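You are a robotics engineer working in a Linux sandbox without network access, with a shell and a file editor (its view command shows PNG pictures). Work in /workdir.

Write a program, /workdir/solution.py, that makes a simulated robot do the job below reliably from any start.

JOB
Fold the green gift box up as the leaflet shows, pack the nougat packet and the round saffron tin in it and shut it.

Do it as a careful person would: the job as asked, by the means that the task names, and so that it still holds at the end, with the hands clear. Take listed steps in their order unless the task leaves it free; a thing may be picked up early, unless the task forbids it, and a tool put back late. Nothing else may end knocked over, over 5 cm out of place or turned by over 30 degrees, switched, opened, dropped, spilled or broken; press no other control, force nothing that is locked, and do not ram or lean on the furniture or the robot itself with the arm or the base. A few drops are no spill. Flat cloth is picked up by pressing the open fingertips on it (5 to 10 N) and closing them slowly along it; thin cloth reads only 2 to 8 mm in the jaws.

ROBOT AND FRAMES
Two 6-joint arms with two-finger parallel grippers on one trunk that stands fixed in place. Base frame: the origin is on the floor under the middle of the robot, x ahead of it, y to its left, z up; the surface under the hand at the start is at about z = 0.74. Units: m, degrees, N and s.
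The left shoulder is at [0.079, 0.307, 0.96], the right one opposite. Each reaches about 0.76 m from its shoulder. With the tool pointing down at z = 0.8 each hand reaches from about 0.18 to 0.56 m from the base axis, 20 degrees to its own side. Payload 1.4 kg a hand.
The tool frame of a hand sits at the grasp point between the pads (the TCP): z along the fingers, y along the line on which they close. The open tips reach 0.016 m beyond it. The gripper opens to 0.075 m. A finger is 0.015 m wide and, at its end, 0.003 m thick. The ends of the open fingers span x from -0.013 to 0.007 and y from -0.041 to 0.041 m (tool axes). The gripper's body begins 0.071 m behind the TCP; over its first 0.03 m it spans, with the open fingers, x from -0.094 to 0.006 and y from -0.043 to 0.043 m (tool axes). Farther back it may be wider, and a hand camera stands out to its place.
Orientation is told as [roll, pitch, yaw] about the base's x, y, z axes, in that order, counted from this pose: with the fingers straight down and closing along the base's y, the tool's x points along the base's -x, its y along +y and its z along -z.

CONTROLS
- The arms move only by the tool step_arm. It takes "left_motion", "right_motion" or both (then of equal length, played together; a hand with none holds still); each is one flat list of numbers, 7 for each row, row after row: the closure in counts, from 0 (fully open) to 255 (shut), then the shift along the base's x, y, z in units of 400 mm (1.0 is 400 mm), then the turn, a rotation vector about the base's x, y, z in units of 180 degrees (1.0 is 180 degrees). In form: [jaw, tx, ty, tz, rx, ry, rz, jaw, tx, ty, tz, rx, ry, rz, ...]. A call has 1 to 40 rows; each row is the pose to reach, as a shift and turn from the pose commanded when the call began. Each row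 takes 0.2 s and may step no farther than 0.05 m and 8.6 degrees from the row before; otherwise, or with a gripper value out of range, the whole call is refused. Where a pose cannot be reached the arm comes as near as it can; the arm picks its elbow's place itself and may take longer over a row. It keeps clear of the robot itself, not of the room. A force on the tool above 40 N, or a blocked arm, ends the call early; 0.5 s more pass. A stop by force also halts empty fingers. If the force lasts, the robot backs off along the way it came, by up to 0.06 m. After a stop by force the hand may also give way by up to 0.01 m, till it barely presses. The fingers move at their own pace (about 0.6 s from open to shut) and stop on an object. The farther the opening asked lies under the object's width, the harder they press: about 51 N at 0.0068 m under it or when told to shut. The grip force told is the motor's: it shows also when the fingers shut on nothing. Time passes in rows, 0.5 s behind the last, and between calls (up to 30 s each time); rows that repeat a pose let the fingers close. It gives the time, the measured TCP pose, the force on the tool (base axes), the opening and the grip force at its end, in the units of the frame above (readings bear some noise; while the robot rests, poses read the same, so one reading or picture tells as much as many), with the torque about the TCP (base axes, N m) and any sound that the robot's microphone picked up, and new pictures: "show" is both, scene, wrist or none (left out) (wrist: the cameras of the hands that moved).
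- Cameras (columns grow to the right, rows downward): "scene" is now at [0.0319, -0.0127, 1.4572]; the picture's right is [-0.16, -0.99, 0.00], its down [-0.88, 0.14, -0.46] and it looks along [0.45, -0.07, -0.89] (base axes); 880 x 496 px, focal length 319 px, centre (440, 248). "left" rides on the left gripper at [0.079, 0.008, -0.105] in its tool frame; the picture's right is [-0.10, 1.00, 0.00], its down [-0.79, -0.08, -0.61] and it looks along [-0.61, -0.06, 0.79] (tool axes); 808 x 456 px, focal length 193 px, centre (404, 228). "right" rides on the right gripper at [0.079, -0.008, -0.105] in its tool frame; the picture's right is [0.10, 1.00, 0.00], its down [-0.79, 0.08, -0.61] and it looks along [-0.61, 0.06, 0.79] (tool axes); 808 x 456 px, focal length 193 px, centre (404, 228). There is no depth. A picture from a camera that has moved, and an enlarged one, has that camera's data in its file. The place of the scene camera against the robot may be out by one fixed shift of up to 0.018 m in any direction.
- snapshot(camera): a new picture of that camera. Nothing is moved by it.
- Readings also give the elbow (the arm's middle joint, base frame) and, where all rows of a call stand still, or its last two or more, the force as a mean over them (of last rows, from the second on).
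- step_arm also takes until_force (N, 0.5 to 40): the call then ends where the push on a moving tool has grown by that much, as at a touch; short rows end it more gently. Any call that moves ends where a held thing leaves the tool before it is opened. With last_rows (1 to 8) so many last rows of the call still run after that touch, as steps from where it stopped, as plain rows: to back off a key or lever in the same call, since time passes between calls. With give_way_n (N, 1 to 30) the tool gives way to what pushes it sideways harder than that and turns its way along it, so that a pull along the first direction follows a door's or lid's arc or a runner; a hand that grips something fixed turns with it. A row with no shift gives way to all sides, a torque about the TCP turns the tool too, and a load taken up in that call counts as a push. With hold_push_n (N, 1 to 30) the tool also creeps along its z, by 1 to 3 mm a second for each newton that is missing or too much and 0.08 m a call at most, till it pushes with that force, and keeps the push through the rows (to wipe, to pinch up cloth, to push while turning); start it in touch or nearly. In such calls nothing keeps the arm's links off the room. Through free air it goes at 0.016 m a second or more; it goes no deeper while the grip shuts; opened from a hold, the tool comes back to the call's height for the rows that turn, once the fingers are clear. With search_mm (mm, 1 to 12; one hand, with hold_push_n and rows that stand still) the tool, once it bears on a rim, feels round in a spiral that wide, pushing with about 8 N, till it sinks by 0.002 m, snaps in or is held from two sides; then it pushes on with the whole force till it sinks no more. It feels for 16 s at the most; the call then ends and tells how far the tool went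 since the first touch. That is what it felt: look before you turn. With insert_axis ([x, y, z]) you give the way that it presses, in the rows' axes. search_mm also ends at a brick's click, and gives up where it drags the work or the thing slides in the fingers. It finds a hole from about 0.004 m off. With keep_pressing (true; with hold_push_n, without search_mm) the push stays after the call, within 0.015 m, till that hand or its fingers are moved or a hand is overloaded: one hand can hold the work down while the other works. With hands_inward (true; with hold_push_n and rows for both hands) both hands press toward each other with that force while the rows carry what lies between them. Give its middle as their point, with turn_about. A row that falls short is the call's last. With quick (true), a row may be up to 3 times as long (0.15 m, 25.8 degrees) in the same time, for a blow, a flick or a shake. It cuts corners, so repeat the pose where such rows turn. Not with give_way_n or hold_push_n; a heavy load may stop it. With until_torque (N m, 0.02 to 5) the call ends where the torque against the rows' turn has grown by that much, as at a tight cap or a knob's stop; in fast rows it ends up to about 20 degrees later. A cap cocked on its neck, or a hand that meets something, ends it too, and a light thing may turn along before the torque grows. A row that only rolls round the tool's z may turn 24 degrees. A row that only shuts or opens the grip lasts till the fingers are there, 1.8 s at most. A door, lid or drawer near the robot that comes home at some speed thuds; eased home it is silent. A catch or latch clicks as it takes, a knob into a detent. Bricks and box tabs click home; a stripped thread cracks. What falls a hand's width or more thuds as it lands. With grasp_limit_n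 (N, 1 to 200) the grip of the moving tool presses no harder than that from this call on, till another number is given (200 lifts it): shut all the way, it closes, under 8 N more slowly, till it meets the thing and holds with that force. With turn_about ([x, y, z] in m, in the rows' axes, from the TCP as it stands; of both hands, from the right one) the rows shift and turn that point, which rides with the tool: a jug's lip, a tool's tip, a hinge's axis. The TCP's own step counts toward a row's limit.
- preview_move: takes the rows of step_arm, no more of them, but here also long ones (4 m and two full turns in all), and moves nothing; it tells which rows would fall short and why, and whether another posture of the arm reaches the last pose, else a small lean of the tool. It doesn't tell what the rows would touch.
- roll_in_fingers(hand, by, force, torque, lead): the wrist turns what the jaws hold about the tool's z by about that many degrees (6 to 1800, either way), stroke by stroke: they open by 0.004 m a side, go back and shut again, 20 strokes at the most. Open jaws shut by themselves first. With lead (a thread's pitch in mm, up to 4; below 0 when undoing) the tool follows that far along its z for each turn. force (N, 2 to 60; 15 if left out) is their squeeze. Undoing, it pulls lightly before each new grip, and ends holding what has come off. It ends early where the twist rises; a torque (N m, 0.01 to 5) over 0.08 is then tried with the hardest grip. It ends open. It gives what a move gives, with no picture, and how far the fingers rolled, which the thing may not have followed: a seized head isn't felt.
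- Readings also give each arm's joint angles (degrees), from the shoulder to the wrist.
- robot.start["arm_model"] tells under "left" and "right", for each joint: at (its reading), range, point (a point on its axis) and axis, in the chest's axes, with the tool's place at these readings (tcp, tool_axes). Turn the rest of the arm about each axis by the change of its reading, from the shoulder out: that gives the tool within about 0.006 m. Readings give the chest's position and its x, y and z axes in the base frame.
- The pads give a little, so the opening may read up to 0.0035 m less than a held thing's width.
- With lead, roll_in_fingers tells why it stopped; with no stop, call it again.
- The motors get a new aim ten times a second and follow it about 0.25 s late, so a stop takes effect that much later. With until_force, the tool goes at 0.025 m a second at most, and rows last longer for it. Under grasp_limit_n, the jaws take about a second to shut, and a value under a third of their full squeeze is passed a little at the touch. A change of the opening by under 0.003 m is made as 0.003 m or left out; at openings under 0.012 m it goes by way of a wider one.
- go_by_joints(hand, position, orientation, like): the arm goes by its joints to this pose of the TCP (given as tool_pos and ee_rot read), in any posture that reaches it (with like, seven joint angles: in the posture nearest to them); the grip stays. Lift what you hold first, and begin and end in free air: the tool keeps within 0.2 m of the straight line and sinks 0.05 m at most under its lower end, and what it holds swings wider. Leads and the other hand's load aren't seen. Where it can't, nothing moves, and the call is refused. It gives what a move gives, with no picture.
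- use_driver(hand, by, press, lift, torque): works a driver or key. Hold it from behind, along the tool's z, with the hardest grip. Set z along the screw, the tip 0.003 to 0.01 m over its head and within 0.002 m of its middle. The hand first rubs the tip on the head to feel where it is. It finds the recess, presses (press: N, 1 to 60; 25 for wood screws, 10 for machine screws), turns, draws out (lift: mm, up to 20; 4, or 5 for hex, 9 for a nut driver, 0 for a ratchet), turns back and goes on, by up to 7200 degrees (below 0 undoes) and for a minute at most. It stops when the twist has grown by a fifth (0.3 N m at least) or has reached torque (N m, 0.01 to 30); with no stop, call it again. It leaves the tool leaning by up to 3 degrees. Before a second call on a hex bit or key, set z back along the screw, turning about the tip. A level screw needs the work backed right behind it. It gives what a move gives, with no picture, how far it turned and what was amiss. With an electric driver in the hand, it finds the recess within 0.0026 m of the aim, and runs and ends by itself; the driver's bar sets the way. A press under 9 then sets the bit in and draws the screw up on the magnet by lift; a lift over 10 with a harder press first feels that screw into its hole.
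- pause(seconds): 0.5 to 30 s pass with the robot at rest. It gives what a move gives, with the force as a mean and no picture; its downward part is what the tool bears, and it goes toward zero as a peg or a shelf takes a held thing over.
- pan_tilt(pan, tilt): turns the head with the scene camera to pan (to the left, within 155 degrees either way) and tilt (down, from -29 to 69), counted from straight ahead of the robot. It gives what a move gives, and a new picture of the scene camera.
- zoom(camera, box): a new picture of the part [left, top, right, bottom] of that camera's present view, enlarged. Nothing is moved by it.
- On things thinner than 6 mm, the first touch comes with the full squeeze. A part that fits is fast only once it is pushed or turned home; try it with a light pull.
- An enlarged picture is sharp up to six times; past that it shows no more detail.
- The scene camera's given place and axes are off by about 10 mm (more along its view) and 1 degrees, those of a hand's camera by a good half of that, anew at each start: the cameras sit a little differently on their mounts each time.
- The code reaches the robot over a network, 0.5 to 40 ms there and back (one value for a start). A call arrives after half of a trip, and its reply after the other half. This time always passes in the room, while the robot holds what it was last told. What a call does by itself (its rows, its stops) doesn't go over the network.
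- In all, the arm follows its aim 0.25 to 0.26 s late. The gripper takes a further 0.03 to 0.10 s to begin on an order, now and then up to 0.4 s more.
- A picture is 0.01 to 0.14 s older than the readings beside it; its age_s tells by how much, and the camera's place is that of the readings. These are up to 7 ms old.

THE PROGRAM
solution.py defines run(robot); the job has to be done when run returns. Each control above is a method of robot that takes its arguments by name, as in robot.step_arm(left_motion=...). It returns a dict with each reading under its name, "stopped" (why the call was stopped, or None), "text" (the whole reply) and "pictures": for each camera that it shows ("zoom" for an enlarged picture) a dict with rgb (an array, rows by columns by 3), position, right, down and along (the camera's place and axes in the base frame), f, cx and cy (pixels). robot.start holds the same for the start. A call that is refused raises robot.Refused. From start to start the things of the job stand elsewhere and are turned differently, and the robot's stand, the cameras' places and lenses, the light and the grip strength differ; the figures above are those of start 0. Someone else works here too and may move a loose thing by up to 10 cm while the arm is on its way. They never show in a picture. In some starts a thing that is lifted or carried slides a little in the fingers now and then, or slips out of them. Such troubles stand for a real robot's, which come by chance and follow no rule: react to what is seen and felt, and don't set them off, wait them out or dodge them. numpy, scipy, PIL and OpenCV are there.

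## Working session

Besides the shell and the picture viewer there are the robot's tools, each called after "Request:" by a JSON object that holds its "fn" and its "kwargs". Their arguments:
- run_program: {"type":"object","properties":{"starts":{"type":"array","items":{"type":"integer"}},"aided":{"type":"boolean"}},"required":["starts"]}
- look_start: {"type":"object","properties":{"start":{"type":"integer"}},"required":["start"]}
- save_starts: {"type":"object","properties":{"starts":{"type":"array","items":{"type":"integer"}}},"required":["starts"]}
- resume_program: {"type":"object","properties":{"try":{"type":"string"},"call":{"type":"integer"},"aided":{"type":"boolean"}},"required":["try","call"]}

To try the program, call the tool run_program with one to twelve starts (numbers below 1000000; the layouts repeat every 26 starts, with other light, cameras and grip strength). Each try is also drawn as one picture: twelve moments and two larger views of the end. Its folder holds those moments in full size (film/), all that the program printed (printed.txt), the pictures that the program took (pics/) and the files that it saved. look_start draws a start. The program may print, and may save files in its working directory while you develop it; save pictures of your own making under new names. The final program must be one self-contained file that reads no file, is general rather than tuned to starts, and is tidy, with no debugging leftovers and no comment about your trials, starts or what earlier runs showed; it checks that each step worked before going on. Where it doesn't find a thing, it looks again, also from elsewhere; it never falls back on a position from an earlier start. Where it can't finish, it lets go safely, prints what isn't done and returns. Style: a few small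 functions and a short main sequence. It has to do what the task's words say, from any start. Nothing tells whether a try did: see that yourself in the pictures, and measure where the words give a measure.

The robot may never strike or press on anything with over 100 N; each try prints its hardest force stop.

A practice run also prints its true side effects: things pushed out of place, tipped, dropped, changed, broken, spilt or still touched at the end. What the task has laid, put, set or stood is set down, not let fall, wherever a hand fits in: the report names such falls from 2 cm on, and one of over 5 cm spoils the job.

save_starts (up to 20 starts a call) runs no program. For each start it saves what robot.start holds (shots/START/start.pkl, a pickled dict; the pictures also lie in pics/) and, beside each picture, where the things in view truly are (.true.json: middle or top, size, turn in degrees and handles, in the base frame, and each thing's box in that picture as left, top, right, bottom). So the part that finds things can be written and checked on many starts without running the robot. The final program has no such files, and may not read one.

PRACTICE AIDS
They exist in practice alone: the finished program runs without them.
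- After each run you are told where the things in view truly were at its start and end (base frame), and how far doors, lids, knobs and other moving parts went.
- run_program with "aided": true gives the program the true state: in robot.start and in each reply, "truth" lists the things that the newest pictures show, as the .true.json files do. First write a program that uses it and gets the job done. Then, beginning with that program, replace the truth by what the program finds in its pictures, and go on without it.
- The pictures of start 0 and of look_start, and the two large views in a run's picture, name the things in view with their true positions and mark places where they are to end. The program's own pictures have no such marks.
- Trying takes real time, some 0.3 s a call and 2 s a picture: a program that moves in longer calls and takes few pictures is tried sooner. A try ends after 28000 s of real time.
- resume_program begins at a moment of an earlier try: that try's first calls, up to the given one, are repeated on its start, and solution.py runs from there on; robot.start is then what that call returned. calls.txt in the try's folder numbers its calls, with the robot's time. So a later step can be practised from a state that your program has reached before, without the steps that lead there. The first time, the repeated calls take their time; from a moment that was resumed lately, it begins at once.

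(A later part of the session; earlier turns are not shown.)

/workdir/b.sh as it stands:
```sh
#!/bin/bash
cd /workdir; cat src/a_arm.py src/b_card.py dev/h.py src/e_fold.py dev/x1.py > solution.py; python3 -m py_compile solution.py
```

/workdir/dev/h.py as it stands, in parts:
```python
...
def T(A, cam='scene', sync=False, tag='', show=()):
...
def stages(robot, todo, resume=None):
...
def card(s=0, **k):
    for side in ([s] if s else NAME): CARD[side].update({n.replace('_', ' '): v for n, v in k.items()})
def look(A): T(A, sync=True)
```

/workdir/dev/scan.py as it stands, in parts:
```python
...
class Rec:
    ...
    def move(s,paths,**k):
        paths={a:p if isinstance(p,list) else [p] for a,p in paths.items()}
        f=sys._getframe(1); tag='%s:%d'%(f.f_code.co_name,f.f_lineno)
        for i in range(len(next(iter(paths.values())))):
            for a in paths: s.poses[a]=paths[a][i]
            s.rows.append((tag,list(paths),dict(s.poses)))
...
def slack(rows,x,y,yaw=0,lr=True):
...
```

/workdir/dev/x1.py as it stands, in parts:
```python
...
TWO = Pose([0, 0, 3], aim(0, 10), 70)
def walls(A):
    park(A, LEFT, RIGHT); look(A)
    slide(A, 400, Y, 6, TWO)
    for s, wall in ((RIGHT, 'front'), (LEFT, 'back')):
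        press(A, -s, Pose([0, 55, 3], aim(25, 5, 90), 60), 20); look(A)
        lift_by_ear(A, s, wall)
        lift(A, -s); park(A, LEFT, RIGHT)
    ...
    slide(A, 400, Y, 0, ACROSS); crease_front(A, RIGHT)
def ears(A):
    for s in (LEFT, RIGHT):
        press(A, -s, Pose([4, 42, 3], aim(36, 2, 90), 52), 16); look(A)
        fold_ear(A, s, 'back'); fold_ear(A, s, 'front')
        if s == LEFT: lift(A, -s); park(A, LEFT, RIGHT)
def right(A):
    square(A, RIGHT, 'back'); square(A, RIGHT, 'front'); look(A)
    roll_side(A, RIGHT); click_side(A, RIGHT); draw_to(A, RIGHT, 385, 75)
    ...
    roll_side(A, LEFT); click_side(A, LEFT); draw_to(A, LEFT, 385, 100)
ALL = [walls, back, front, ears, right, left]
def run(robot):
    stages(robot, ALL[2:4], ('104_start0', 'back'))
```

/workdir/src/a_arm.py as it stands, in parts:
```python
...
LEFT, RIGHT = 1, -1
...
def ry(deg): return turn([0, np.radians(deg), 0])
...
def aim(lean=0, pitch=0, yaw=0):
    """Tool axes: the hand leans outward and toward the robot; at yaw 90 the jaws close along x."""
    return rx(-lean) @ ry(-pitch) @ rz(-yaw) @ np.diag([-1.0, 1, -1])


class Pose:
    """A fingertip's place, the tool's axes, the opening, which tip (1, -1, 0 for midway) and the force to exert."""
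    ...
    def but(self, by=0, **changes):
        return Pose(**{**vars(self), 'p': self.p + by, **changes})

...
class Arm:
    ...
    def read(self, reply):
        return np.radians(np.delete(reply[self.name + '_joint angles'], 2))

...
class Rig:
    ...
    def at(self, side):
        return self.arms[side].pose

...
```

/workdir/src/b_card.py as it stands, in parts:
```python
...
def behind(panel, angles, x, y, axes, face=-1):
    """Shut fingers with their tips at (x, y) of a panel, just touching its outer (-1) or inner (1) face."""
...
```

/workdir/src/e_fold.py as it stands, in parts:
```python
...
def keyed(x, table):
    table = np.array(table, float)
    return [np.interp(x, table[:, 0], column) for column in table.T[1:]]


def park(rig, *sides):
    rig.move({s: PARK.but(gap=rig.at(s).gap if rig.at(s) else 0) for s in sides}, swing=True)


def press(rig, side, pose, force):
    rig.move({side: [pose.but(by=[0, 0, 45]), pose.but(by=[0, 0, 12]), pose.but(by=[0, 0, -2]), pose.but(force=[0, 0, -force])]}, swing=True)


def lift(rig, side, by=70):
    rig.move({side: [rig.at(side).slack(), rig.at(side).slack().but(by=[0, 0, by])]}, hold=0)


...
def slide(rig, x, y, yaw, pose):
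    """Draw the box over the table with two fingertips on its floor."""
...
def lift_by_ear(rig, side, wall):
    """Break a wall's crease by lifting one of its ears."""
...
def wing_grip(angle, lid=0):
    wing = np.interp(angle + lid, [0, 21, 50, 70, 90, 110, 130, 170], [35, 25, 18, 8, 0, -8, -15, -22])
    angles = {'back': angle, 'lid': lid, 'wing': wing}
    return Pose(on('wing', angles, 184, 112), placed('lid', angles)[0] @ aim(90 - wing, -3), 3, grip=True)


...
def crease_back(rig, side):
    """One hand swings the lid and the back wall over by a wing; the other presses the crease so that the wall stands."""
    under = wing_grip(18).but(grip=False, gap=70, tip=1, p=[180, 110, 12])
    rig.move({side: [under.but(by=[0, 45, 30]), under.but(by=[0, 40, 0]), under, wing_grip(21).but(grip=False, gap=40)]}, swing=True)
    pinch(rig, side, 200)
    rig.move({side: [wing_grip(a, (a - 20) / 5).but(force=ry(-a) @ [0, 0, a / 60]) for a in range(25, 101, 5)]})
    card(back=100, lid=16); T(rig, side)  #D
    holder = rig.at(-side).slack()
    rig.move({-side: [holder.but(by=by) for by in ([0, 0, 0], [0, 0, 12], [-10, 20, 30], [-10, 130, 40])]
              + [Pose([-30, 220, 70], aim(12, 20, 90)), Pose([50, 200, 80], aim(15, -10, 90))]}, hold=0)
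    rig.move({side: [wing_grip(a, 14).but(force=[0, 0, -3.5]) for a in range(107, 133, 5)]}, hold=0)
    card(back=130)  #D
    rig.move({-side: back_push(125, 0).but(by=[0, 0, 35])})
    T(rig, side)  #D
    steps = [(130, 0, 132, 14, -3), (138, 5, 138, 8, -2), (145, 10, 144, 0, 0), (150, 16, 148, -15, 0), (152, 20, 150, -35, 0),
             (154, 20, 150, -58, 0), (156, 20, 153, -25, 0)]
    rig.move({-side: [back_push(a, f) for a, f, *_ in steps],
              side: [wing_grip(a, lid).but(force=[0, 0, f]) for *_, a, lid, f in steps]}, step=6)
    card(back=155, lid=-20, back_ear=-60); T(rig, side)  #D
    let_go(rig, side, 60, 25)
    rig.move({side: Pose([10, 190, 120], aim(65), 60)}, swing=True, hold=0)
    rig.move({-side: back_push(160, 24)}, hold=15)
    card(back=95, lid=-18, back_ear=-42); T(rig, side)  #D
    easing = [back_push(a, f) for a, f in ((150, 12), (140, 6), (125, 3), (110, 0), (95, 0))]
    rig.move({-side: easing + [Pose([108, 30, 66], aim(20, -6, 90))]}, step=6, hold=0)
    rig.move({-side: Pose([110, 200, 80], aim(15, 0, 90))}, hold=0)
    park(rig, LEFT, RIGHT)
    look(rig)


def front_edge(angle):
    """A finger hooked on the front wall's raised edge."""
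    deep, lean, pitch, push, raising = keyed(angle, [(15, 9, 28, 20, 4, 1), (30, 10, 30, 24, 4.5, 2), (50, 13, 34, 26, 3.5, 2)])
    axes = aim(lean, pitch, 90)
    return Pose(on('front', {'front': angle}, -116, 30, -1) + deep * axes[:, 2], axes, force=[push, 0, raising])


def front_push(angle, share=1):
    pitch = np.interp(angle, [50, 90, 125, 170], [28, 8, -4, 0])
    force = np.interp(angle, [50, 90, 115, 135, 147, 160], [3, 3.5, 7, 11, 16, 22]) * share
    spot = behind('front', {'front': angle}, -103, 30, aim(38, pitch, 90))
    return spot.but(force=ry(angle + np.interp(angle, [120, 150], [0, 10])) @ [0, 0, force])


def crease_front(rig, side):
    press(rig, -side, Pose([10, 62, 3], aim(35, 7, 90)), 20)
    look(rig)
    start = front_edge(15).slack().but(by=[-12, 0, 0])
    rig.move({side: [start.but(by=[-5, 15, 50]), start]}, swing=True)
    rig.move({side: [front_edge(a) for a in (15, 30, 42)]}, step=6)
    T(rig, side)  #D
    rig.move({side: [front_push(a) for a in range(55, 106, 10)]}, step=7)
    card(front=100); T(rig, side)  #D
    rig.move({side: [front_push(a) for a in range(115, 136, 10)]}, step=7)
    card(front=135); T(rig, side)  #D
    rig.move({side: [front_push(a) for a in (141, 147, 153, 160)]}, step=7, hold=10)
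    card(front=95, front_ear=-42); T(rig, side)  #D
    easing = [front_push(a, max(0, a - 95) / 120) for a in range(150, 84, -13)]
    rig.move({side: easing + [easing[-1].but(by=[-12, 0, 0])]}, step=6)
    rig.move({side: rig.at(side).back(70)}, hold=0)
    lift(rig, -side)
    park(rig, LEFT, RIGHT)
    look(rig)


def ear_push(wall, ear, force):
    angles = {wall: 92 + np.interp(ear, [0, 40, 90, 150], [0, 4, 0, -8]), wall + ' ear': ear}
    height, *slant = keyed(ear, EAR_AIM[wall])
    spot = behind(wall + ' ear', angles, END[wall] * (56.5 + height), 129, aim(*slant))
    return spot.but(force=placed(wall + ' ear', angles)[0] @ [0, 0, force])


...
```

```bash
cd /workdir; for r in runs/0[4-6][0-9]_start0; do echo -n "$(basename $r): "; grep -h '^==\|^FAILED' $r/printed.txt | cut -c1-60 | tr '\n' ';'; echo; done; cat runs/060_start0/printed.txt | cut -c1-200; cat runs/064_start0/printed.txt | cut -c1-200
```

```text
040_start0: == pre ends at call 16;== test ends at call 30;
041_start0: == pre ends at call 16;== test ends at call 117;
042_start0: == pre ends at call 16;== test ends at call 100;
043_start0: == test ends at call 255;
044_start0: == wing ends at call 24;== back ends at call 45;
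045_start0: == test ends at call 38;
046_start0: FAILED nothing gripped [('backear', 416), ('raise_by_ear', 4;
047_start0: == test ends at call 40;
048_start0: == test ends at call 120;
049_start0: == backear ends at call 40;== back ends at call 61;
050_start0: == frontear ends at call 88;== front ends at call 105;
051_start0: == back ends at call 61;== frontear ends at call 83;== front ends at call 104;
052_start0: == back ends at call 60;== frontear ends at call 92;== front ends at call 105;== crease ends at call 121;
053_start0: == ears_r ends at call 145;== flap_up ends at call 156;== roll ends at call 174;
054_start0: == probe ends at call 153;
055_start0: == back ends at call 62;== frontear ends at call 88;== front ends at call 101;== crease ends at call 116;
056_start0: == probe ends at call 140;
057_start0: == back ends at call 62;== frontear ends at call 103;== front ends at call 116;FAILED the right hand cannot reach [-36.  30.  47.] [('creas;
058_start0: == back ends at call 52;FAILED the right hand cannot reach [-24. 169.  99.] [('probe;
059_start0: == probe ends at call 65;
060_start0: == back ends at call 60;== frontear ends at call 96;== front ends at call 109;== crease ends at call 122;
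061_start0: == again ends at call 136;== ears_r ends at call 176;
062_start0: == flap_up ends at call 187;FAILED a move ended early: stopped in row 5 (right hand): th;
063_start0: == roll ends at call 208;
064_start0: == back ends at call 61;== frontear ends at call 97;== front ends at call 110;FAILED a move ended early: stopped in row 34 (right hand): t;
065_start0: == front_hold ends at call 28;== front ends at call 40;== crease ends at call 51;
066_start0: == ears_l ends at call 208;== flap_r ends at call 225;== capture ends at call 234;== roll2 ends at call 249;== click ends at call 255;
067_start0: == squares ends at call 245;== roll2 ends at call 261;== click ends at call 267;
068_start0: == capture ends at call 260;== roll2 ends at call 275;== click ends at call 281;
069_start0: == stand ends at call 253;== capture ends at call 268;== roll3 ends at call 282;== click ends at call 288;
T44  BW=97 L=19 RBE=21 RLW=-10 box [0. 0. 2.] 0.0 tilt 0 | l[-10.   6.  -3.] w0 r[ 1. -1.  2.] w2
T48  BW=132 L=13 RLW=-17 box [-9. -3.  1.] 2.0 tilt 0 | l[-2. -0. -1.] w0 r[-9.  3. -2.] w2
T50  BW=148 L=-20 LBE=-27 RBE=-28 RLW=-13 box [-7.  0.  1.] 2.0 tilt 0 | l[-2.  1.  0.] w0 r[-4. -0.  5.] w2
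T55  BW=161 L=-19 LBE=-74 RBE=-74 RLW=-4 box [-7.  0.  1.] 2.0 tilt 0 | l[-6.  1. -6.] w0 r[ 0. -1. -2.] w60
T58  L=-17 LBE=-37 RBE=-37 RLW=-4 box [-10.  -1.   1.] 2.0 tilt 0 | l[-4.  1. -2.] w0 r[ 1. -1. -2.] w60
T60  LBE=-37 RBE=-37 RLW=-4 box [-10.  -1.   1.] 2.0 tilt 0 | l[-0. -1.  0.] w0 r[-1.  2. -1.] w60
== back ends at call 60
T64  BW=83 L=-18 LBE=-37 RBE=-37 RLW=-4 box [-19.   2.   1.] 1.0 tilt 0 | l[ 2. -1. -1.] w70 r[-1.  2.  0.] w60
T68  BW=83 L=-18 LBE=-37 RBE=-37 RLW=-4 box [-10.   1.   1.] 0.0 tilt 0 | l[ 1. -0. -0.] w70 r[-0.  2.  1.] w60
T72  BW=83 L=-18 LBE=-37 RBE=-37 RLW=-4 box [-2.  0.  1.] -1.0 tilt 0 | l[ 3. -1.  0.] w70 r[0. 2. 2.] w60
T75  BW=83 L=-18 LBE=-37 RBE=-37 box [0. 0. 1.] 0.0 tilt 0 | l[-6.  1. -1.] w70 r[0. 1. 3.] w60
T79 up BW=83 LBE=-37 RFE=19 box [0. 0. 1.] 0.0 tilt 0 | l[-6.  1. -1.] w70 r[-0. -5. -1.] w71
T81  BW=83 LBE=-37 RFE=7 box [0. 1. 1.] 0.0 tilt 0 | l[-6.  2. -1.] w70 r[-3. -0.  1.] w40
T89 up BW=83 LBE=-37 RFE=32 box [0. 0. 1.] 0.0 tilt 0 | l[-7.  2. -2.] w70 r[  4. -10.   3.] w70
T91  BW=83 LBE=-37 RFE=22 box [0. 0. 1.] 0.0 tilt 0 | l[-7.  2. -2.] w70 r[-3.  0. -2.] w39
T94  BW=83 LBE=-37 RFE=46 box [0. 0. 2.] 0.0 tilt 0 | l[-7.  2. -2.] w70 r[ 1. -1.  0.] w2
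T96  BW=83 FW=46 LBE=-37 RBE=-37 RFE=46 box [0. 0. 1.] 0.0 tilt 0 | l[-6.  2. -2.] w70 r[-1.  2. -4.] w2
== frontear ends at call 96
T99  BW=83 FW=44 RBE=-36 RFE=44 RLW=-4 box [-1.  4.  4.] 1.0 tilt 3 | l[-1.  1. -2.] w40 r[ 0. -0. -0.] w2
T104  BW=87 FW=106 LBE=-29 RBE=-32 RFE=24 RLW=-4 ROW=-6 RWT=3 box [20. -5.  5.] -1.0 tilt 2 | l[13. -4. -4.] w2 r[0. 0. 0.] w40
T109  LBE=-29 RBE=-32 RFE=24 RLW=-4 box [-7.  4.  1.] 0.0 tilt 0 | l[-2. -1. -0.] w40 r[1. 1. 0.] w40
== front ends at call 109
T111  BW=86 FW=53 L=-18 LBE=-29 RBE=-32 RLW=-4 box [ 1. -1.  1.] 0.0 tilt 0 | l[-7.  1. -2.] w0 r[1. 1. 0.] w40
T113  BW=86 FW=37 LBE=-29 RFE=-4 box [-1.  0.  1.] 0.0 tilt 0 | l[-7.  1. -2.] w0 r[4. 2. 1.] w0
T115  BW=86 FW=40 LBE=-29 RFE=5 box [-1.  0.  1.] 0.0 tilt 0 | l[-7.  1. -2.] w0 r[ 1. -2. -1.] w0
T118  BW=86 FW=158 L=-18 LBE=-29 LFE=-64 RBE=-32 RFE=-64 box [10. -2.  1.] 5.0 tilt 0 | l[-5.  2. -2.] w0 r[ 5.  4. -7.] w0
T122  BW=86 FW=85 L=-18 LBE=-29 LFE=-37 RFE=-37 box [10. -2.  1.] 5.0 tilt 0 | l[ 1. -2. -0.] w0 r[-0. -1. -0.] w0
== crease ends at call 122
T44  BW=97 L=19 RBE=21 RLW=-10 box [0. 0. 2.] 0.0 tilt 0 | l[-10.   6.  -3.] w0 r[ 1. -1.  3.] w2
T48  BW=128 L=19 RLW=-17 box [-8. -2.  2.] 2.0 tilt 0 | l[-2. -0. -1.] w0 r[-6.  2.  1.] w2
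T50  BW=148 L=-20 LBE=-27 RBE=-28 RLW=-13 box [-6.  0.  1.] 3.0 tilt 0 | l[-2.  1.  0.] w0 r[-4. -0.  5.] w2
T55  BW=162 L=-19 LBE=-77 RBE=-77 RLW=-3 box [-6.  0.  1.] 3.0 tilt 0 | l[-5.  1. -7.] w0 r[ 1. -2. -0.] w60
T57  BW=97 L=-18 LBE=-41 RBE=-41 RLW=-3 box [-9. -2.  1.] 2.0 tilt 0 | l[-4.  0. -2.] w0 r[ 1. -2. -0.] w60
T59  L=-18 LBE=-41 RBE=-41 RLW=-3 box [-9. -1.  1.] 3.0 tilt 0 | l[-1.  1. -4.] w0 r[ 2. -2. -0.] w60
T61  LBE=-41 RBE=-41 RLW=-3 box [-9. -1.  1.] 3.0 tilt 0 | l[-2. -1.  0.] w0 r[-1.  1.  0.] w60
== back ends at call 61
T65  BW=88 L=-18 LBE=-41 RBE=-41 RLW=-3 box [-18.   0.   1.] 2.0 tilt 0 | l[ 3. -1. -0.] w70 r[-0.  1.  2.] w60
T69  BW=88 L=-18 LBE=-41 RBE=-41 RLW=-3 box [-9. -1.  1.] 2.0 tilt 0 | l[ 1. -1.  1.] w70 r[-1.  1.  2.] w60
T73  BW=88 L=-18 LBE=-41 RBE=-41 RLW=-3 box [-2. -2.  1.] 2.0 tilt 0 | l[ 1. -0.  0.] w70 r[-0.  0.  3.] w60
T76  BW=88 L=-18 LBE=-41 RBE=-41 box [0. 0. 1.] 0.0 tilt 0 | l[-6.  1. -1.] w70 r[0. 0. 4.] w60
T80 up BW=88 LBE=-41 RFE=18 box [0. 0. 1.] 0.0 tilt 0 | l[-6.  1. -1.] w70 r[ 0. -5. -2.] w71
T82  BW=88 LBE=-41 RFE=7 box [0. 1. 1.] 0.0 tilt 0 | l[-6.  1. -1.] w70 r[-4.  0.  0.] w40
T90 up BW=88 LBE=-41 RFE=30 box [0. 0. 1.] 0.0 tilt 0 | l[-6.  2. -1.] w70 r[ 3. -9.  1.] w70
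T92  BW=88 LBE=-41 RFE=20 box [0. 0. 1.] 0.0 tilt 0 | l[-7.  2. -1.] w70 r[-5.  2. -3.] w40
T95  BW=88 LBE=-41 RFE=46 box [0. 0. 1.] 0.0 tilt 0 | l[-7.  2. -1.] w70 r[ 2. -1. -0.] w2
T97  BW=88 FW=47 LBE=-41 RBE=-41 RFE=46 box [0. 0. 1.] 0.0 tilt 0 | l[-7.  2. -1.] w70 r[-1.  3. -5.] w2
== frontear ends at call 97
T100  BW=88 FW=44 RBE=-41 RFE=44 RLW=-3 box [-1.  4.  4.] 2.0 tilt 3 | l[-2.  1. -2.] w40 r[0. 0. 1.] w2
T105  BW=89 FW=105 LBE=-32 RBE=-40 RFE=24 RLW=-3 ROW=-5 RWT=2 box [22. -6.  5.] -1.0 tilt 2 | l[15. -6. -3.] w2 r[-1.  0. -2.] w41
T110  LBE=-32 RBE=-40 RFE=24 RLW=-3 box [-6.  2.  1.] 0.0 tilt 0 | l[-2. -2. -1.] w40 r[1. 1. 0.] w41
== front ends at call 110
T112  BW=88 FW=53 L=-18 LBE=-32 RBE=-40 RLW=-3 box [ 2. -1.  1.] 0.0 tilt 0 | l[-7.  2. -2.] w0 r[1. 2. 0.] w41
T114  BW=88 FW=48 LBE=-32 RFE=-6 box [0. 0. 1.] 0.0 tilt 0 | l[-7.  2. -2.] w0 r[ 4.  2. -0.] w0
T116  BW=88 FW=48 LBE=-32 RFE=4 box [0. 0. 1.] 0.0 tilt 0 | l[-7.  2. -2.] w0 r[ 1. -1. -2.] w0
  !118 ['stops so far: 1, the hardest at 49 N', 'stopped in row 34 (right hand): the force on the tool passed its limit at 49 N (the readings are from after the stop); the commanded pose is now the me
FAILED a move ended early: stopped in row 34 (right hand): the force on the tool passed its limit at 49 N (the readings are from after the stop); the commanded pose is now the measured one [('crease',
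```

```bash
cd /workdir; cat runs/065_start0/printed.txt | cut -c1-200; for r in runs/0[7-9][0-9]_start0 runs/10[0-2]_start0; do echo -n "$(basename $r | cut -c1-3): "; grep -h '^==\|^FAILED' $r/printed.txt | cut -c1-40 | sed 's/ ends at call//' | tr '\n' ';'; done; grep -n "def crease" -A16 dev/s1_v2.py
```

```text
T17  box [-7.  0.  2.] -5.0 tilt 0 | l[ 2.  1. -2.] w70 r[-2. -1. -1.] w0
T21  box [-1. -1.  2.] -4.0 tilt 0 | l[ 2.  4. -2.] w70 r[-2. -1. -1.] w0
T25  box [6. 2. 2.] -4.0 tilt 0 | l[ 4.  3. -2.] w70 r[-2. -1. -1.] w0
T28  box [0. 0. 1.] 0.0 tilt 0 | l[-6.  2. -2.] w70 r[-2. -1. -2.] w0
== front_hold ends at call 28
T31  box [0. 0. 1.] 0.0 tilt 0 | l[-7.  2. -2.] w70 r[1. 1. 2.] w51
T33  FW=5 box [0. 0. 2.] 0.0 tilt 0 | l[-6.  2. -2.] w70 r[ -3.   1. -10.] w51
T35  box [0. 0. 1.] 0.0 tilt 0 | l[-6.  1. -2.] w70 r[13.  7. -4.] w50
T37  box [0. 0. 1.] 0.0 tilt 0 | l[-6.  1. -2.] w70 r[23.  1.  3.] w50
T40  box [0. 0. 1.] 0.0 tilt 0 | l[-6.  1. -2.] w70 r[ 3. -0.  1.] w50
== front ends at call 40
T43  box [0. 0. 1.] 0.0 tilt 0 | l[-6.  1. -2.] w70 r[ 24.  12. -15.] w0
T45  box [0. 0. 1.] 0.0 tilt 0 | l[-6.  1. -2.] w70 r[ 13.  26. -23.] w0
[-0.9, -0.5, 20.8]
T47  box [0. 0. 1.] 0.0 tilt 0 | l[-6.  1. -2.] w70 r[ 1.  3. -4.] w0
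T51  box [0. 0. 2.] 0.0 tilt 0 | l[-5. -0. -2.] w70 r[-1.  2. -1.] w0
== crease ends at call 51
070: == capture 272;== roll3 288;FAILED a move ended early: stopped in ro;071: == roll4 283;== click 289;072: == click 304;073: == wipe 304;074: == wipe 313;075: == peek 298;076: == roll5 292;== click 308;077: == click 309;078: FAILED a move ended early: left hand out;079: == seat 299;== click 310;080: 081: == shift_r 325;== flap_l 338;FAILED a move ended early: left hand out;082: FAILED a move ended early: left hand out;083: == shift_r 309;== tries 371;084: == flap_l 322;== roll_l 334;== click_l 354;085: == flap_l 321;== roll_l 333;== click_l 353;086: == flap_l 321;== roll_l 333;== click_l 353;087: == stand_l 329;== roll_l 339;== click_l 359;088: == click_l 358;089: == to100 365;FAILED a move ended early: right hand ou;090: == pack_both 391;== tuck 410;== wings 438;FAILED the right hand cannot reach [25. ;091: == tuck 418;== wings 462;092: == tuck 412;FAILED the left hand cannot reach [ 67. ;093: == tuck 413;== wings 446;== shut 466;094: == shut 466;095: == wings 430;FAILED a move ended early: left hand out;096: == wings 430;== shut 458;097: == shut 458;098: FAILED a move ended early: stopped in ro;099: FAILED a move ended early: left hand out;100: == front 81;101: == front 76;113:def crease(A, s=RIGHT):
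114-    press(A, -s, Pose([28, 68, 3], aim(35, 13, 90)), 18); T(A, sync=True)
115-    flatten = [behind('front ear', {'front': w, 'front ear': e}, -82, 132, aim(20, 0, 90), 1) for w, e in ((58, 50), (54, 20), (51, 0), (49, -14))]
116-    A.move({s: [flatten[0].back(55), *flatten]}, swing=True); T(A, s)
117-    A.move({s: [flatten[2], flatten[1].back(55)]}, hold=0); T(A, s, sync=True)
118-    card(front=45); card(s, front_ear=5)
119-    start = front_push(45).but(by=[-14, 0, 0], force=(0, 0, 0))
120-    A.move({s: [start.but(by=[-15, 20, 55]), start]}, swing=True)
121-    A.move({s: [front_push(a) for a in (*range(45, 136, 10), 141, 147, 153, 160)]}, step=7, hold=15); T(A, s)
122-    A.move({s: [front_push(a).but(force=front_push(a).force * max(0, a - 95) / 120) for a in range(150, 84, -13)] + [front_push(85).but(by=[-12, 0, 0], force=(0, 0, 0))]}, step=6); T(A, s)
123-    A.move({s: A.at(s).back(70)}); lift(A, -s, 70); card(front=95, front_ear=-43); park(A, LEFT, RIGHT); T(A, sync=True)
```

```bash
cd /workdir; python3 - <<'E'
s=open('src/e_fold.py').read()
s=s.replace("press(rig, -side, Pose([10, 62, 3], aim(35, 7, 90)), 20)","press(rig, -side, Pose([50, 25, 3], aim(33, 0, 90), 70), 22)")
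s=s.replace("""([0, 0, 0], [0, 0, 12], [-10, 20, 30], [-10, 130, 40])]
              + [Pose([-30, 220, 70]""","""([0, 0, 0], [0, 0, 12], [-5, 20, 30], [-5, 130, 45])]
              + [Pose([-15, 220, 70]""")
open('src/e_fold.py','w').write(s)
s=open('dev/x1.py').read()
old=s[s.index("def walls"):s.index("def ears")]
new='''def front_ear(A):
    park(A, LEFT, RIGHT); look(A)
    slide(A, 402, Y, 0, TWO)
    press(A, LEFT, Pose([0, 55, 3], aim(25, 2, 90), 60), 20); look(A)
    lift_by_ear(A, RIGHT, 'front'); lift(A, LEFT, 20); park(A, RIGHT)
def front(A): crease_front(A, RIGHT)
ACROSS = Pose([10, 45, 3], aim(30, 2, 90), 56)
def back_ear(A):
    slide(A, 400, Y, 0, ACROSS)
    press(A, RIGHT, ACROSS, 20); look(A)
    lift_by_ear(A, LEFT, 'back'); lift(A, RIGHT); park(A, LEFT, RIGHT)
def back(A):
    press(A, LEFT, Pose([-8, 40, 3], aim(0, 20, 90)), 20); look(A)
    crease_back(A, RIGHT)
'''
s=s.replace(old,new).replace("ALL = [walls, back, front, ears, right, left]","ALL = [front_ear, front, back_ear, back, ears, right, left]").replace("stages(robot, ALL[2:4], ('104_start0', 'back'))","stages(robot, ALL[:4])")
open('dev/x1.py','w').write(s)
E
./b.sh; python3 dev/dry.py 130 2>&1 | head -60
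```

```text
[385, 130.0, 740.0]
   lift_by_ear:495<front_ear:681 rtrunk=-4@5/6
   pinch:434<lift_by_ear:496 rtrunk=-4@0/1
   crease_back:525<back:690 l tuck/body=-1@22/35 l lid/body=1@20/35 l wing/body=1@22/35
   crease_back:533<back:690 r table/cam=-4@26/38
   crease_back:537<back:690 r*table/cam=2@4/27
   crease_back:541<back:690 l lid/body=-1@0/27 l tuck/body=-1@0/27 l lid/cam=-1@0/27 l wing/cam=-1@0/27 l tuck/cam=-1@6/27
   crease_back:542<back:690 l lid/body=-1@0/15 l tuck/body=-1@0/15 l wing/body=0@2/15
ok
```

```bash
cd /workdir; python3 - <<'E'
s=open('src/e_fold.py').read()
s=s.replace("""([0, 0, 0], [0, 0, 12], [-5, 20, 30], [-5, 130, 45])]
              + [Pose([-15, 220, 70], aim(12, 20, 90))""","""([0, 0, 0], [0, 0, 12], [-4, 70, 14], [-15, 150, 20])]
              + [Pose([-20, 225, 45], aim(12, 20, 90))""")
open('src/e_fold.py','w').write(s)
E
sed -i 's/slide(A, 402, Y, 0, TWO)/slide(A, 406, Y, 0, TWO)/' dev/x1.py; ./b.sh; python3 dev/dry.py 130 2>&1 | head -60
```

```text
[385, 130.0, 740.0]
   lift_by_ear:495<front_ear:681 rtrunk=0@5/6
   pinch:434<lift_by_ear:496 rtrunk=0@0/1
   crease_back:533<back:690 r table/cam=-4@26/38
   crease_back:537<back:690 r*table/cam=2@4/27
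   crease_back:541<back:690 l lid/body=-1@0/27 l tuck/body=-1@0/27 l lid/cam=-1@0/27 l wing/cam=-1@0/27 l tuck/cam=-1@6/27 lJ4=4@16/27
   crease_back:542<back:690 l lid/body=-1@0/15 l tuck/body=-1@0/15 l wing/body=0@2/15
ok
```

Request:
{"fn": "run_program", "kwargs": {"starts": [0], "aided": true}}

```text
start 0: the program ran to its end; ended at 224 s after 96 calls; force stops 0; side effects: none; picture: runs/106_start0/film.png
truly, at the start (base frame, m): green gift box middle [0.345, 0.05, 0.741], turned -90.0 degrees; nougat packet middle [0.385, -0.315, 0.756], turned -75.0 degrees; green gift box inside top [0.349, 0.05, 0.743], turned -90.0 degrees; round saffron tin middle [0.296, -0.338, 0.756], turned -75.0 degrees; sweets board middle [0.339, -0.327, 0.744], turned -75.0 degrees; green gift box left inner wall middle [0.345, 0.238, 0.741], turned to 0.0 degrees (shut 90.0, open 0.0); green gift box left wall top middle [0.345, 0.206, 0.741], turned to 0.0 degrees (shut 90.0, open 0.0); green gift box right inner wall middle [0.345, -0.138, 0.741], turned to 0.0 degrees (shut 90.0, open 0.0); green gift box left outer wall middle [0.345, 0.173, 0.741], turned to -0.0 degrees (shut 90.0, open 0.0); green gift box right wall top middle [0.345, -0.106, 0.741], turned to 0.0 degrees (shut 90.0, open 0.0); green gift box left front ear middle [0.26, 0.165, 0.741], turned to -0.0 degrees (shut 90.0, open 0.0); green gift box right outer wall middle [0.345, -0.073, 0.741], turned to -0.0 degrees (shut 90.0, open 0.0); green gift box left back ear middle [0.43, 0.165, 0.741], turned to 0.0 degrees (shut 90.0, open 0.0); green gift box right back ear middle [0.43, -0.065, 0.741], turned to 0.0 degrees (shut 90.0, open 0.0); green gift box right front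 ear middle [0.26, -0.065, 0.741], turned to -0.0 degrees (shut 90.0, open 0.0); green gift box right lid wing middle [0.516, -0.054, 0.741], turned to 0.0 degrees (shut 90.0, open 0.0)
truly, at the end (base frame, m): green gift box middle [0.367, 0.129, 0.742], turned -87.0 degrees; nougat packet middle [0.385, -0.315, 0.756], turned -75.0 degrees; green gift box inside top [0.371, 0.129, 0.743], turned -87.0 degrees; round saffron tin middle [0.296, -0.338, 0.756], turned -75.0 degrees; green gift box left lid wing middle [0.439, 0.236, 0.853], turned to 1.2 degrees (shut 90.0, open 0.0); green gift box right lid wing middle [0.451, 0.03, 0.853], turned to -3.6 degrees (shut 90.0, open 0.0); green gift box right inner wall middle [0.376, -0.059, 0.742], turned to 0.0 degrees (shut 90.0, open 0.0); green gift box left inner wall middle [0.357, 0.317, 0.743], turned to 1.3 degrees (shut 90.0, open 0.0); green gift box right wall top middle [0.374, -0.026, 0.742], turned to 1.2 degrees (shut 90.0, open 0.0); green gift box left wall top middle [0.359, 0.285, 0.742], turned to 1.2 degrees (shut 90.0, open 0.0); green gift box left back ear middle [0.425, 0.246, 0.769], turned to -14.1 degrees (shut 90.0, open 0.0); green gift box right front ear middle [0.306, 0.012, 0.768], turned to 9.5 degrees (shut 90.0, open 0.0); green gift box right back ear middle [0.438, 0.019, 0.769], turned to -17.6 degrees (shut 90.0, open 0.0); green gift box right outer wall middle [0.372, 0.006, 0.742], turned to -0.0 degrees (shut 90.0, open 0.0); green gift box left outer wall middle [0.361, 0.252, 0.742], turned to 0.0 degrees (shut 90.0, open 0.0); green gift box left front ear middle [0.291, 0.241, 0.766], turned to -1.4 degrees (shut 90.0, open 0.0)
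truly, parts that move: green gift box left inner wall turns from 90 (shut) to 0 (open) degrees: 0 at the start, 0 to 1.4 on the way, 1.3 at the end; green gift box left wall top turns from 90 (shut) to 0 (open) degrees: 0 at the start, 0 to 2 on the way, 1.2 at the end; green gift box right inner wall turns from 90 (shut) to 0 (open) degrees: 0 at the start, 0 to 0 on the way, 0 at the end; green gift box left outer wall turns from 90 (shut) to 0 (open) degrees: -0 at the start, -0 to 1.7 on the way, 0 at the end; green gift box right wall top turns from 90 (shut) to 0 (open) degrees: 0 at the start, 0 to 5.6 on the way, 1.2 at the end; green gift box left front ear turns from 90 (shut) to 0 (open) degrees: -0 at the start, -1.4 to -0 on the way, -1.4 at the end; green gift box right outer wall turns from 90 (shut) to 0 (open) degrees: -0 at the start, -7.2 to 1.1 on the way, -0 at the end; green gift box left back ear turns from 90 (shut) to 0 (open) degrees: 0 at the start, -38 to 44.3 on the way, -14.1 at the end
T2   |
T6  box (-13,-23,1) -2 tilt 0 | l(2,0,-2) w70
T10  box (1,-1,0) -2 tilt 0 | l(2,4,1) w70
T13   | l(-7,1,-1) w60
T17 up RFE=7 | l(-6,1,-1) w60 r(0,-5,-9) w71
T19 top RFE=27 box (0,1,0) -1 tilt 0 | l(-7,1,-1) w60 r(-2,6,-16) w71
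T21  RFE=8 box (0,1,0) -1 tilt 0 | l(-7,1,-1) w60 r(-2,1,-2) w40
T25  RFE=44 | l(-7,2,-1) w60 r(-3,0,-2) w2
T27  FW=46 RFE=46 | l(-7,2,-1) w60 r(-3,2,-2) w2
T31  FW=21 RFE=23 | l(-7,1,-1) w60 r(2,1,-1) w30
== front_ear ends at call 33
T35   | l(-6,2,-2) w70
T38  FW=39 | l(-6,2,-2) w70 r(-5,5,-3) w0
T40  FW=98 | l(-5,2,-2) w70 r(-3,-1,0) w0
T42  FW=112 LBE=2 LLW=2 LOW=2 ROW=-7 RWT=6 box (1,0,3) 0 tilt 2 | l(-5,2,-1) w70 r(-13,-1,7) w0
T44  FW=128 LFE=-1 RFE=1 ROW=-0 RWT=0 box (4,0,0) 2 tilt 0 | l(-4,2,-3) w69 r(-30,4,-10) w0
T49  FW=72 RFE=9 box (4,0,1) 2 tilt 0 |
== front ends at call 49
T53  LOW=0 box (-3,0,1) 0 tilt 0 | l(1,-1,-1) w56
T55   | l(-1,-1,0) w56 r(-8,5,-3) w56
T59 up LBE=12 box (0,-2,0) -1 tilt 0 | l(-1,-7,-7) w70 r(-7,6,-2) w56
T61 top LBE=37 box (0,-2,0) -1 tilt 0 | l(-1,0,-11) w70 r(-7,6,-2) w56
T63  LBE=14 box (0,-2,0) -1 tilt 0 | l(-3,-1,-2) w40 r(-7,5,-2) w56
T67  LBE=44 | l(2,1,0) w2 r(-7,5,-2) w56
T69  BW=47 | l(-2,1,3) w2 r(-7,6,-2) w56
T73  BW=17 LBE=23 | l(0,0,-3) w30 r(-7,5,-2) w56
== back_ear ends at call 75
T77   | l(-8,3,-3) w0
  !80 ['the left forearm leant on something, up to 10 N']
T81  BW=86 L=23 RLW=-10 box (-5,-3,1) -3 tilt 0 | l(-11,1,-3) w0 r(8,3,1) w3
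  !82 ['the left forearm leant on something, up to 10 N']
T85  BW=128 FW=62 L=17 LBE=7 RLW=-17 TF=-4 box (-18,3,2) 2 tilt 1 | l(-2,0,0) w0 r(-9,-1,-1) w2
T87  BW=144 L=-17 LBE=-17 RBE=-16 RLW=-12 box (-20,2,0) 4 tilt 0 | l(-6,1,-2) w0 r(-6,-2,4) w2
T92  BW=151 LBE=-38 LWT=1 RBE=-38 RLW=-4 box (-20,2,0) 4 tilt 0 | l(-7,1,-3) w0 r(-1,0,-1) w60
T96  LBE=-14 LIW=1 RBE=-18 box (-30,1,1) 4 tilt 0 |
== back ends at call 96
```

```bash
cd /workdir; python3 - <<'E'
s=open('src/e_fold.py').read()
s=s.replace("""for a in range(25, 101, 5)]})
    card(back=100, lid=16); T(rig, side)  #D""","""for a in range(25, 81, 5)]
              + [wing_grip(88, 10).but(force=[-1, 0, -3.5])]})
    card(back=86, lid=12); T(rig, side)  #D""")
s=s.replace("for a in range(107, 133, 5)]}, hold=0)\n    card(back=130)  #D","for a in range(97, 133, 5)]})\n    card(back=130)  #D\n    look(rig)")
old=s[s.index("def front_push"):s.index("def ear_push")]
new='''def front_push(angle, share=1):
    pitch, force, slant = keyed(angle, [(50, 28, 3, 0), (90, 8, 4, 0), (105, 3, 7, -3), (115, -1, 11, -5), (125, -4, 13, -5),
                                        (135, -3, 14, -2), (147, -2, 18, 5), (160, -1, 22, 10)])
    spot = behind('front', {'front': angle}, -106, 42, aim(38, pitch, 90))
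    return spot.but(force=ry(angle + slant) @ [0, 0, force * share])


def crease_front(rig, side):
    press(rig, -side, Pose([50, 25, 3], aim(33, 0, 90), 70), 22)
    look(rig)
    start = front_edge(15).slack().but(by=[-12, 0, 0])
    rig.move({side: [start.but(by=[-5, 15, 50]), start]}, swing=True)
    rig.move({side: [front_edge(a) for a in (15, 30, 42)]}, step=6)
    T(rig, side)  #D
    rig.move({side: [front_push(a) for a in range(55, 106, 10)]}, step=7)
    card(front=100); T(rig, side)  #D
    for a in (115, 125, 135, 141, 147, 153):  #D
        rig.move({side: front_push(a)}, step=7); T(rig, side, tag=a)  #D
    rig.move({side: [front_push(a) for a in (160,)]}, step=7, hold=10)
    card(front=95, front_ear=-42); T(rig, side)  #D
    easing = [front_push(a, max(0, a - 95) / 120) for a in range(150, 84, -13)]
    rig.move({side: easing + [easing[-1].but(by=[-12, 0, 0])]}, step=6)
    rig.move({side: rig.at(side).back(70)}, hold=0)
    lift(rig, -side)
    park(rig, LEFT, RIGHT)
    look(rig)


'''
s=s.replace(old,new)
open('src/e_fold.py','w').write(s)
E
sed -i "s/stages(robot, ALL\[:4\])/stages(robot, ALL[1:4], ('106_start0', 'front_ear'))/" dev/x1.py; ./b.sh; python3 dev/dry.py 130 2>&1 | head -60
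```

```text
[385, 130.0, 740.0]
   press:426<back_ear:688 LR=-6@12/27
   crease_back:535<back:692 r table/cam=-4@26/38
   crease_back:539<back:692 r*table/cam=2@4/27
   crease_back:543<back:692 l lid/body=-1@0/27 l tuck/body=-1@0/27 l lid/cam=-1@0/27 l wing/cam=-1@0/27 l tuck/cam=-1@6/27
   crease_back:544<back:692 l lid/body=-1@0/15 l tuck/body=-1@0/15 l wing/body=0@2/15
ok
```

Request:
{"fn": "resume_program", "kwargs": {"try": "106_start0", "call": 33, "aided": true}}

```text
start 0: the program ran to its end; ended at 228 s after 74 calls; force stops 0; side effects: none; picture: runs/107_start0/film.png
truly, at the start (base frame, m): green gift box middle [0.345, 0.05, 0.741], turned -90.0 degrees; nougat packet middle [0.385, -0.315, 0.756], turned -75.0 degrees; green gift box inside top [0.349, 0.05, 0.743], turned -90.0 degrees; round saffron tin middle [0.296, -0.338, 0.756], turned -75.0 degrees; sweets board middle [0.339, -0.327, 0.744], turned -75.0 degrees; green gift box left inner wall middle [0.345, 0.238, 0.741], turned to 0.0 degrees (shut 90.0, open 0.0); green gift box left wall top middle [0.345, 0.206, 0.741], turned to 0.0 degrees (shut 90.0, open 0.0); green gift box right inner wall middle [0.345, -0.138, 0.741], turned to 0.0 degrees (shut 90.0, open 0.0); green gift box left outer wall middle [0.345, 0.173, 0.741], turned to -0.0 degrees (shut 90.0, open 0.0); green gift box right wall top middle [0.345, -0.106, 0.741], turned to 0.0 degrees (shut 90.0, open 0.0); green gift box left front ear middle [0.26, 0.165, 0.741], turned to -0.0 degrees (shut 90.0, open 0.0); green gift box right outer wall middle [0.345, -0.073, 0.741], turned to -0.0 degrees (shut 90.0, open 0.0); green gift box left back ear middle [0.43, 0.165, 0.741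], turned to 0.0 degrees (shut 90.0, open 0.0); green gift box right back ear middle [0.43, -0.065, 0.741], turned to 0.0 degrees (shut 90.0, open 0.0); green gift box right front ear middle [0.26, -0.065, 0.741], turned to -0.0 degrees (shut 90.0, open 0.0); green gift box right lid wing middle [0.516, -0.054, 0.741], turned to 0.0 degrees (shut 90.0, open 0.0)
truly, at the end (base frame, m): green gift box middle [0.382, 0.125, 0.741], turned -87.0 degrees; nougat packet middle [0.385, -0.315, 0.756], turned -75.0 degrees; green gift box inside top [0.386, 0.125, 0.743], turned -87.0 degrees; round saffron tin middle [0.296, -0.338, 0.756], turned -75.0 degrees; green gift box right lid wing middle [0.453, 0.025, 0.854], turned to -4.2 degrees (shut 90.0, open 0.0); green gift box left lid wing middle [0.441, 0.232, 0.855], turned to 1.3 degrees (shut 90.0, open 0.0); green gift box right inner wall middle [0.391, -0.063, 0.742], turned to 0.2 degrees (shut 90.0, open 0.0); green gift box left inner wall middle [0.373, 0.313, 0.743], turned to 1.3 degrees (shut 90.0, open 0.0); green gift box right wall top middle [0.389, -0.031, 0.742], turned to 0.9 degrees (shut 90.0, open 0.0); green gift box left wall top middle [0.374, 0.281, 0.742], turned to 1.2 degrees (shut 90.0, open 0.0); green gift box right front ear middle [0.313, 0.013, 0.769], turned to -42.3 degrees (shut 90.0, open 0.0); green gift box right outer wall middle [0.388, 0.002, 0.742], turned to 0.0 degrees (shut 90.0, open 0.0); green gift box left front ear middle [0.302, 0.23, 0.769], turned to -42.3 degrees (shut 90.0, open 0.0); green gift box right back ear middle [0.458, 0.02, 0.771], turned to -42.1 degrees (shut 90.0, open 0.0); green gift box left outer wall middle [0.376, 0.248, 0.742], turned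 to 0.0 degrees (shut 90.0, open 0.0); green gift box left back ear middle [0.447, 0.237, 0.771], turned to -42.1 degrees (shut 90.0, open 0.0)
truly, parts that move: green gift box left inner wall turns from 90 (shut) to 0 (open) degrees: 0 at the start, 0 to 1.4 on the way, 1.3 at the end; green gift box left wall top turns from 90 (shut) to 0 (open) degrees: 0 at the start, 0 to 1.7 on the way, 1.2 at the end; green gift box right inner wall turns from 90 (shut) to 0 (open) degrees: 0 at the start, 0 to 0.2 on the way, 0.2 at the end; green gift box left outer wall turns from 90 (shut) to 0 (open) degrees: -0 at the start, -3.8 to 1.9 on the way, 0 at the end; green gift box right wall top turns from 90 (shut) to 0 (open) degrees: 0 at the start, 0 to 6.2 on the way, 0.9 at the end; green gift box left front ear turns from 90 (shut) to 0 (open) degrees: -0 at the start, -78.9 to -0 on the way, -42.3 at the end; green gift box right outer wall turns from 90 (shut) to 0 (open) degrees: -0 at the start, -8.1 to 1.1 on the way, 0 at the end; green gift box left back ear turns from 90 (shut) to 0 (open) degrees: 0 at the start, -77 to 44.4 on the way, -42.1 at the end
T35  FW=21 | l(-6,2,-2) w70
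T38  FW=39 RFE=23 | l(-6,2,-2) w70 r(-5,4,-3) w0
T40  FW=99 ROW=-1 box (1,0,1) 1 tilt 0 | l(-6,1,-2) w70 r(-1,-5,4) w0
T42 115 FW=113 LBE=2 LLW=2 LOW=2 ROW=-8 RWT=6 box (1,0,4) 1 tilt 2 | l(-5,1,0) w70 r(5,-5,5) w0
T44 125 FW=138 LFE=-6 LOW=0 RFE=-6 ROW=0 RWT=1 box (5,-1,0) 3 tilt 0 | l(-4,2,-2) w70 r(22,2,-5) w0
T46 135 FW=143 LFE=-17 RFE=-19 box (5,-1,0) 3 tilt 0 | l(-4,2,-2) w70 r(18,3,-5) w0
T48 141 FW=148 LFE=-28 RFE=-29 box (5,-1,0) 3 tilt 0 | l(-4,2,-2) w70 r(16,2,-5) w0
T50 147 FW=152 LFE=-45 RFE=-46 box (5,-1,0) 3 tilt 0 | l(-4,2,-2) w70 r(13,3,-7) w0
T52 153 FW=160 LFE=-76 RFE=-76 box (5,-1,0) 3 tilt 0 | l(-4,2,-2) w70 r(12,2,-9) w0
T54  LFE=-79 RFE=-79 box (5,-1,0) 3 tilt 0 | l(-4,2,-2) w70 r(6,3,-8) w0
T59  FW=94 LFE=-42 RFE=-42 box (5,-1,1) 3 tilt 0 |
== front ends at call 59
T63  box (-2,-1,1) 1 tilt 0 | l(1,-3,-1) w56
T65   | l(-2,-3,0) w56 r(-8,3,-3) w56
T69 up LBE=12 box (0,0,0) -1 tilt 0 | l(-1,-5,-8) w70 r(-7,4,-3) w56
T71 top LBE=38 box (0,0,0) -1 tilt 0 | l(-1,2,-11) w70 r(-8,4,-3) w56
T73  LBE=15 box (0,0,0) -1 tilt 0 | l(-4,-1,-3) w40 r(-7,3,-2) w56
T77  LBE=44 | l(1,2,1) w2 r(-7,3,-2) w56
T79  BW=46 | l(-1,1,3) w2 r(-7,3,-2) w56
T83  BW=17 LBE=23 | l(1,-1,-3) w30 r(-8,3,-2) w56
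== back_ear ends at call 85
T87  FW=88 | l(-6,1,-3) w0
T91  BW=88 L=9 RLW=-3 | l(-7,0,-3) w0 r(-1,-1,-2) w2
T94  L=11 LBE=5 LIW=1 LOW=-4 LWT=2 RBE=-1 RLW=-18 box (-8,-2,2) 1 tilt 1 | l(-3,1,-2) w1 r(-7,1,-3) w2
T96  BW=135 L=10 LBE=0 | l(-2,0,0) w1 r(-8,1,-4) w2
T98  BW=149 L=-22 LBE=-29 LOW=0 RBE=-29 RLW=-14 box (-5,-3,0) 0 tilt 0 | l(-1,1,0) w1 r(-3,-1,2) w2
T103  BW=162 L=-20 LBE=-77 RBE=-77 RLW=-4 box (-5,-3,0) 0 tilt 0 | l(-4,1,-6) w1 r(-1,0,-2) w60
T107  LBE=-42 RBE=-42 box (-8,-2,0) 2 tilt 0 |
== back ends at call 107
```

```bash
cd /workdir; python3 - <<'E'
s=open('src/e_fold.py').read()
s=s.replace("""    for a in (115, 125, 135, 141, 147, 153):  #D
        rig.move({side: front_push(a)}, step=7); T(rig, side, tag=a)  #D
    rig.move({side: [front_push(a) for a in (160,)]}, step=7, hold=10)""","""    rig.move({side: [front_push(a) for a in (110, 115, 120, 125, 135, 141, 147, 153, 158)]}, step=7, hold=8)""")
open('src/e_fold.py','w').write(s)
s=open('dev/x1.py').read()
s=s.replace("    slide(A, 400, Y, 0, ACROSS)\n","    slide(A, 400, Y, 0, ACROSS); park(A, LEFT)\n").replace("stages(robot, ALL[1:4], ('106_start0', 'front_ear'))","card(back=93, lid=-18, back_ear=-42, front=90, front_ear=-42); stages(robot, ALL[4:], ('107_start0', 'back'))")
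open('dev/x1.py','w').write(s)
E
./b.sh; python3 dev/dry.py 130 2>&1 | head -60
```

```text
[385, 130.0, 740.0]
   press:426<ears:693 l*wing/f+=5@10/24
   square:614<right:697 r lid/body=-1@18/20 r tuck/body=1@18/20 r wing/body=1@18/20
   pinch:434<square:615 r lid/body=-1@0/3 r tuck/body=2@0/3 r wing/body=1@0/3
   square:616<right:697 r lid/body=-1@0/8 r wing/body=-1@0/8
   square:616<right:697 r lid/body=-1@6/8 r wing/body=-0@6/8
   square:618<right:697 r lid/body=-1@0/2 r wing/body=-1@0/2
   let_go:440<square:619 r lid/body=2@0/2 r wing/body=2@0/2
   pry:467<roll_side:634 r*lid/f-=1@2/15 r*wing/f-=-1@6/15 r*lid/body=6@2/15 r*tuck/body=6@2/15 r*wing/body=6@4/15
ok
```

```bash
cd /workdir; sed -i "s/square(A, RIGHT, 'front'); look(A)/square(A, RIGHT, 'front'); park(A, RIGHT); look(A)/" dev/x1.py; ./b.sh; python3 dev/dry.py 130 2>&1 | grep -v square | head -60
```

```text
[385, 130.0, 740.0]
   press:426<ears:693 l*wing/f+=5@10/24
ok
```

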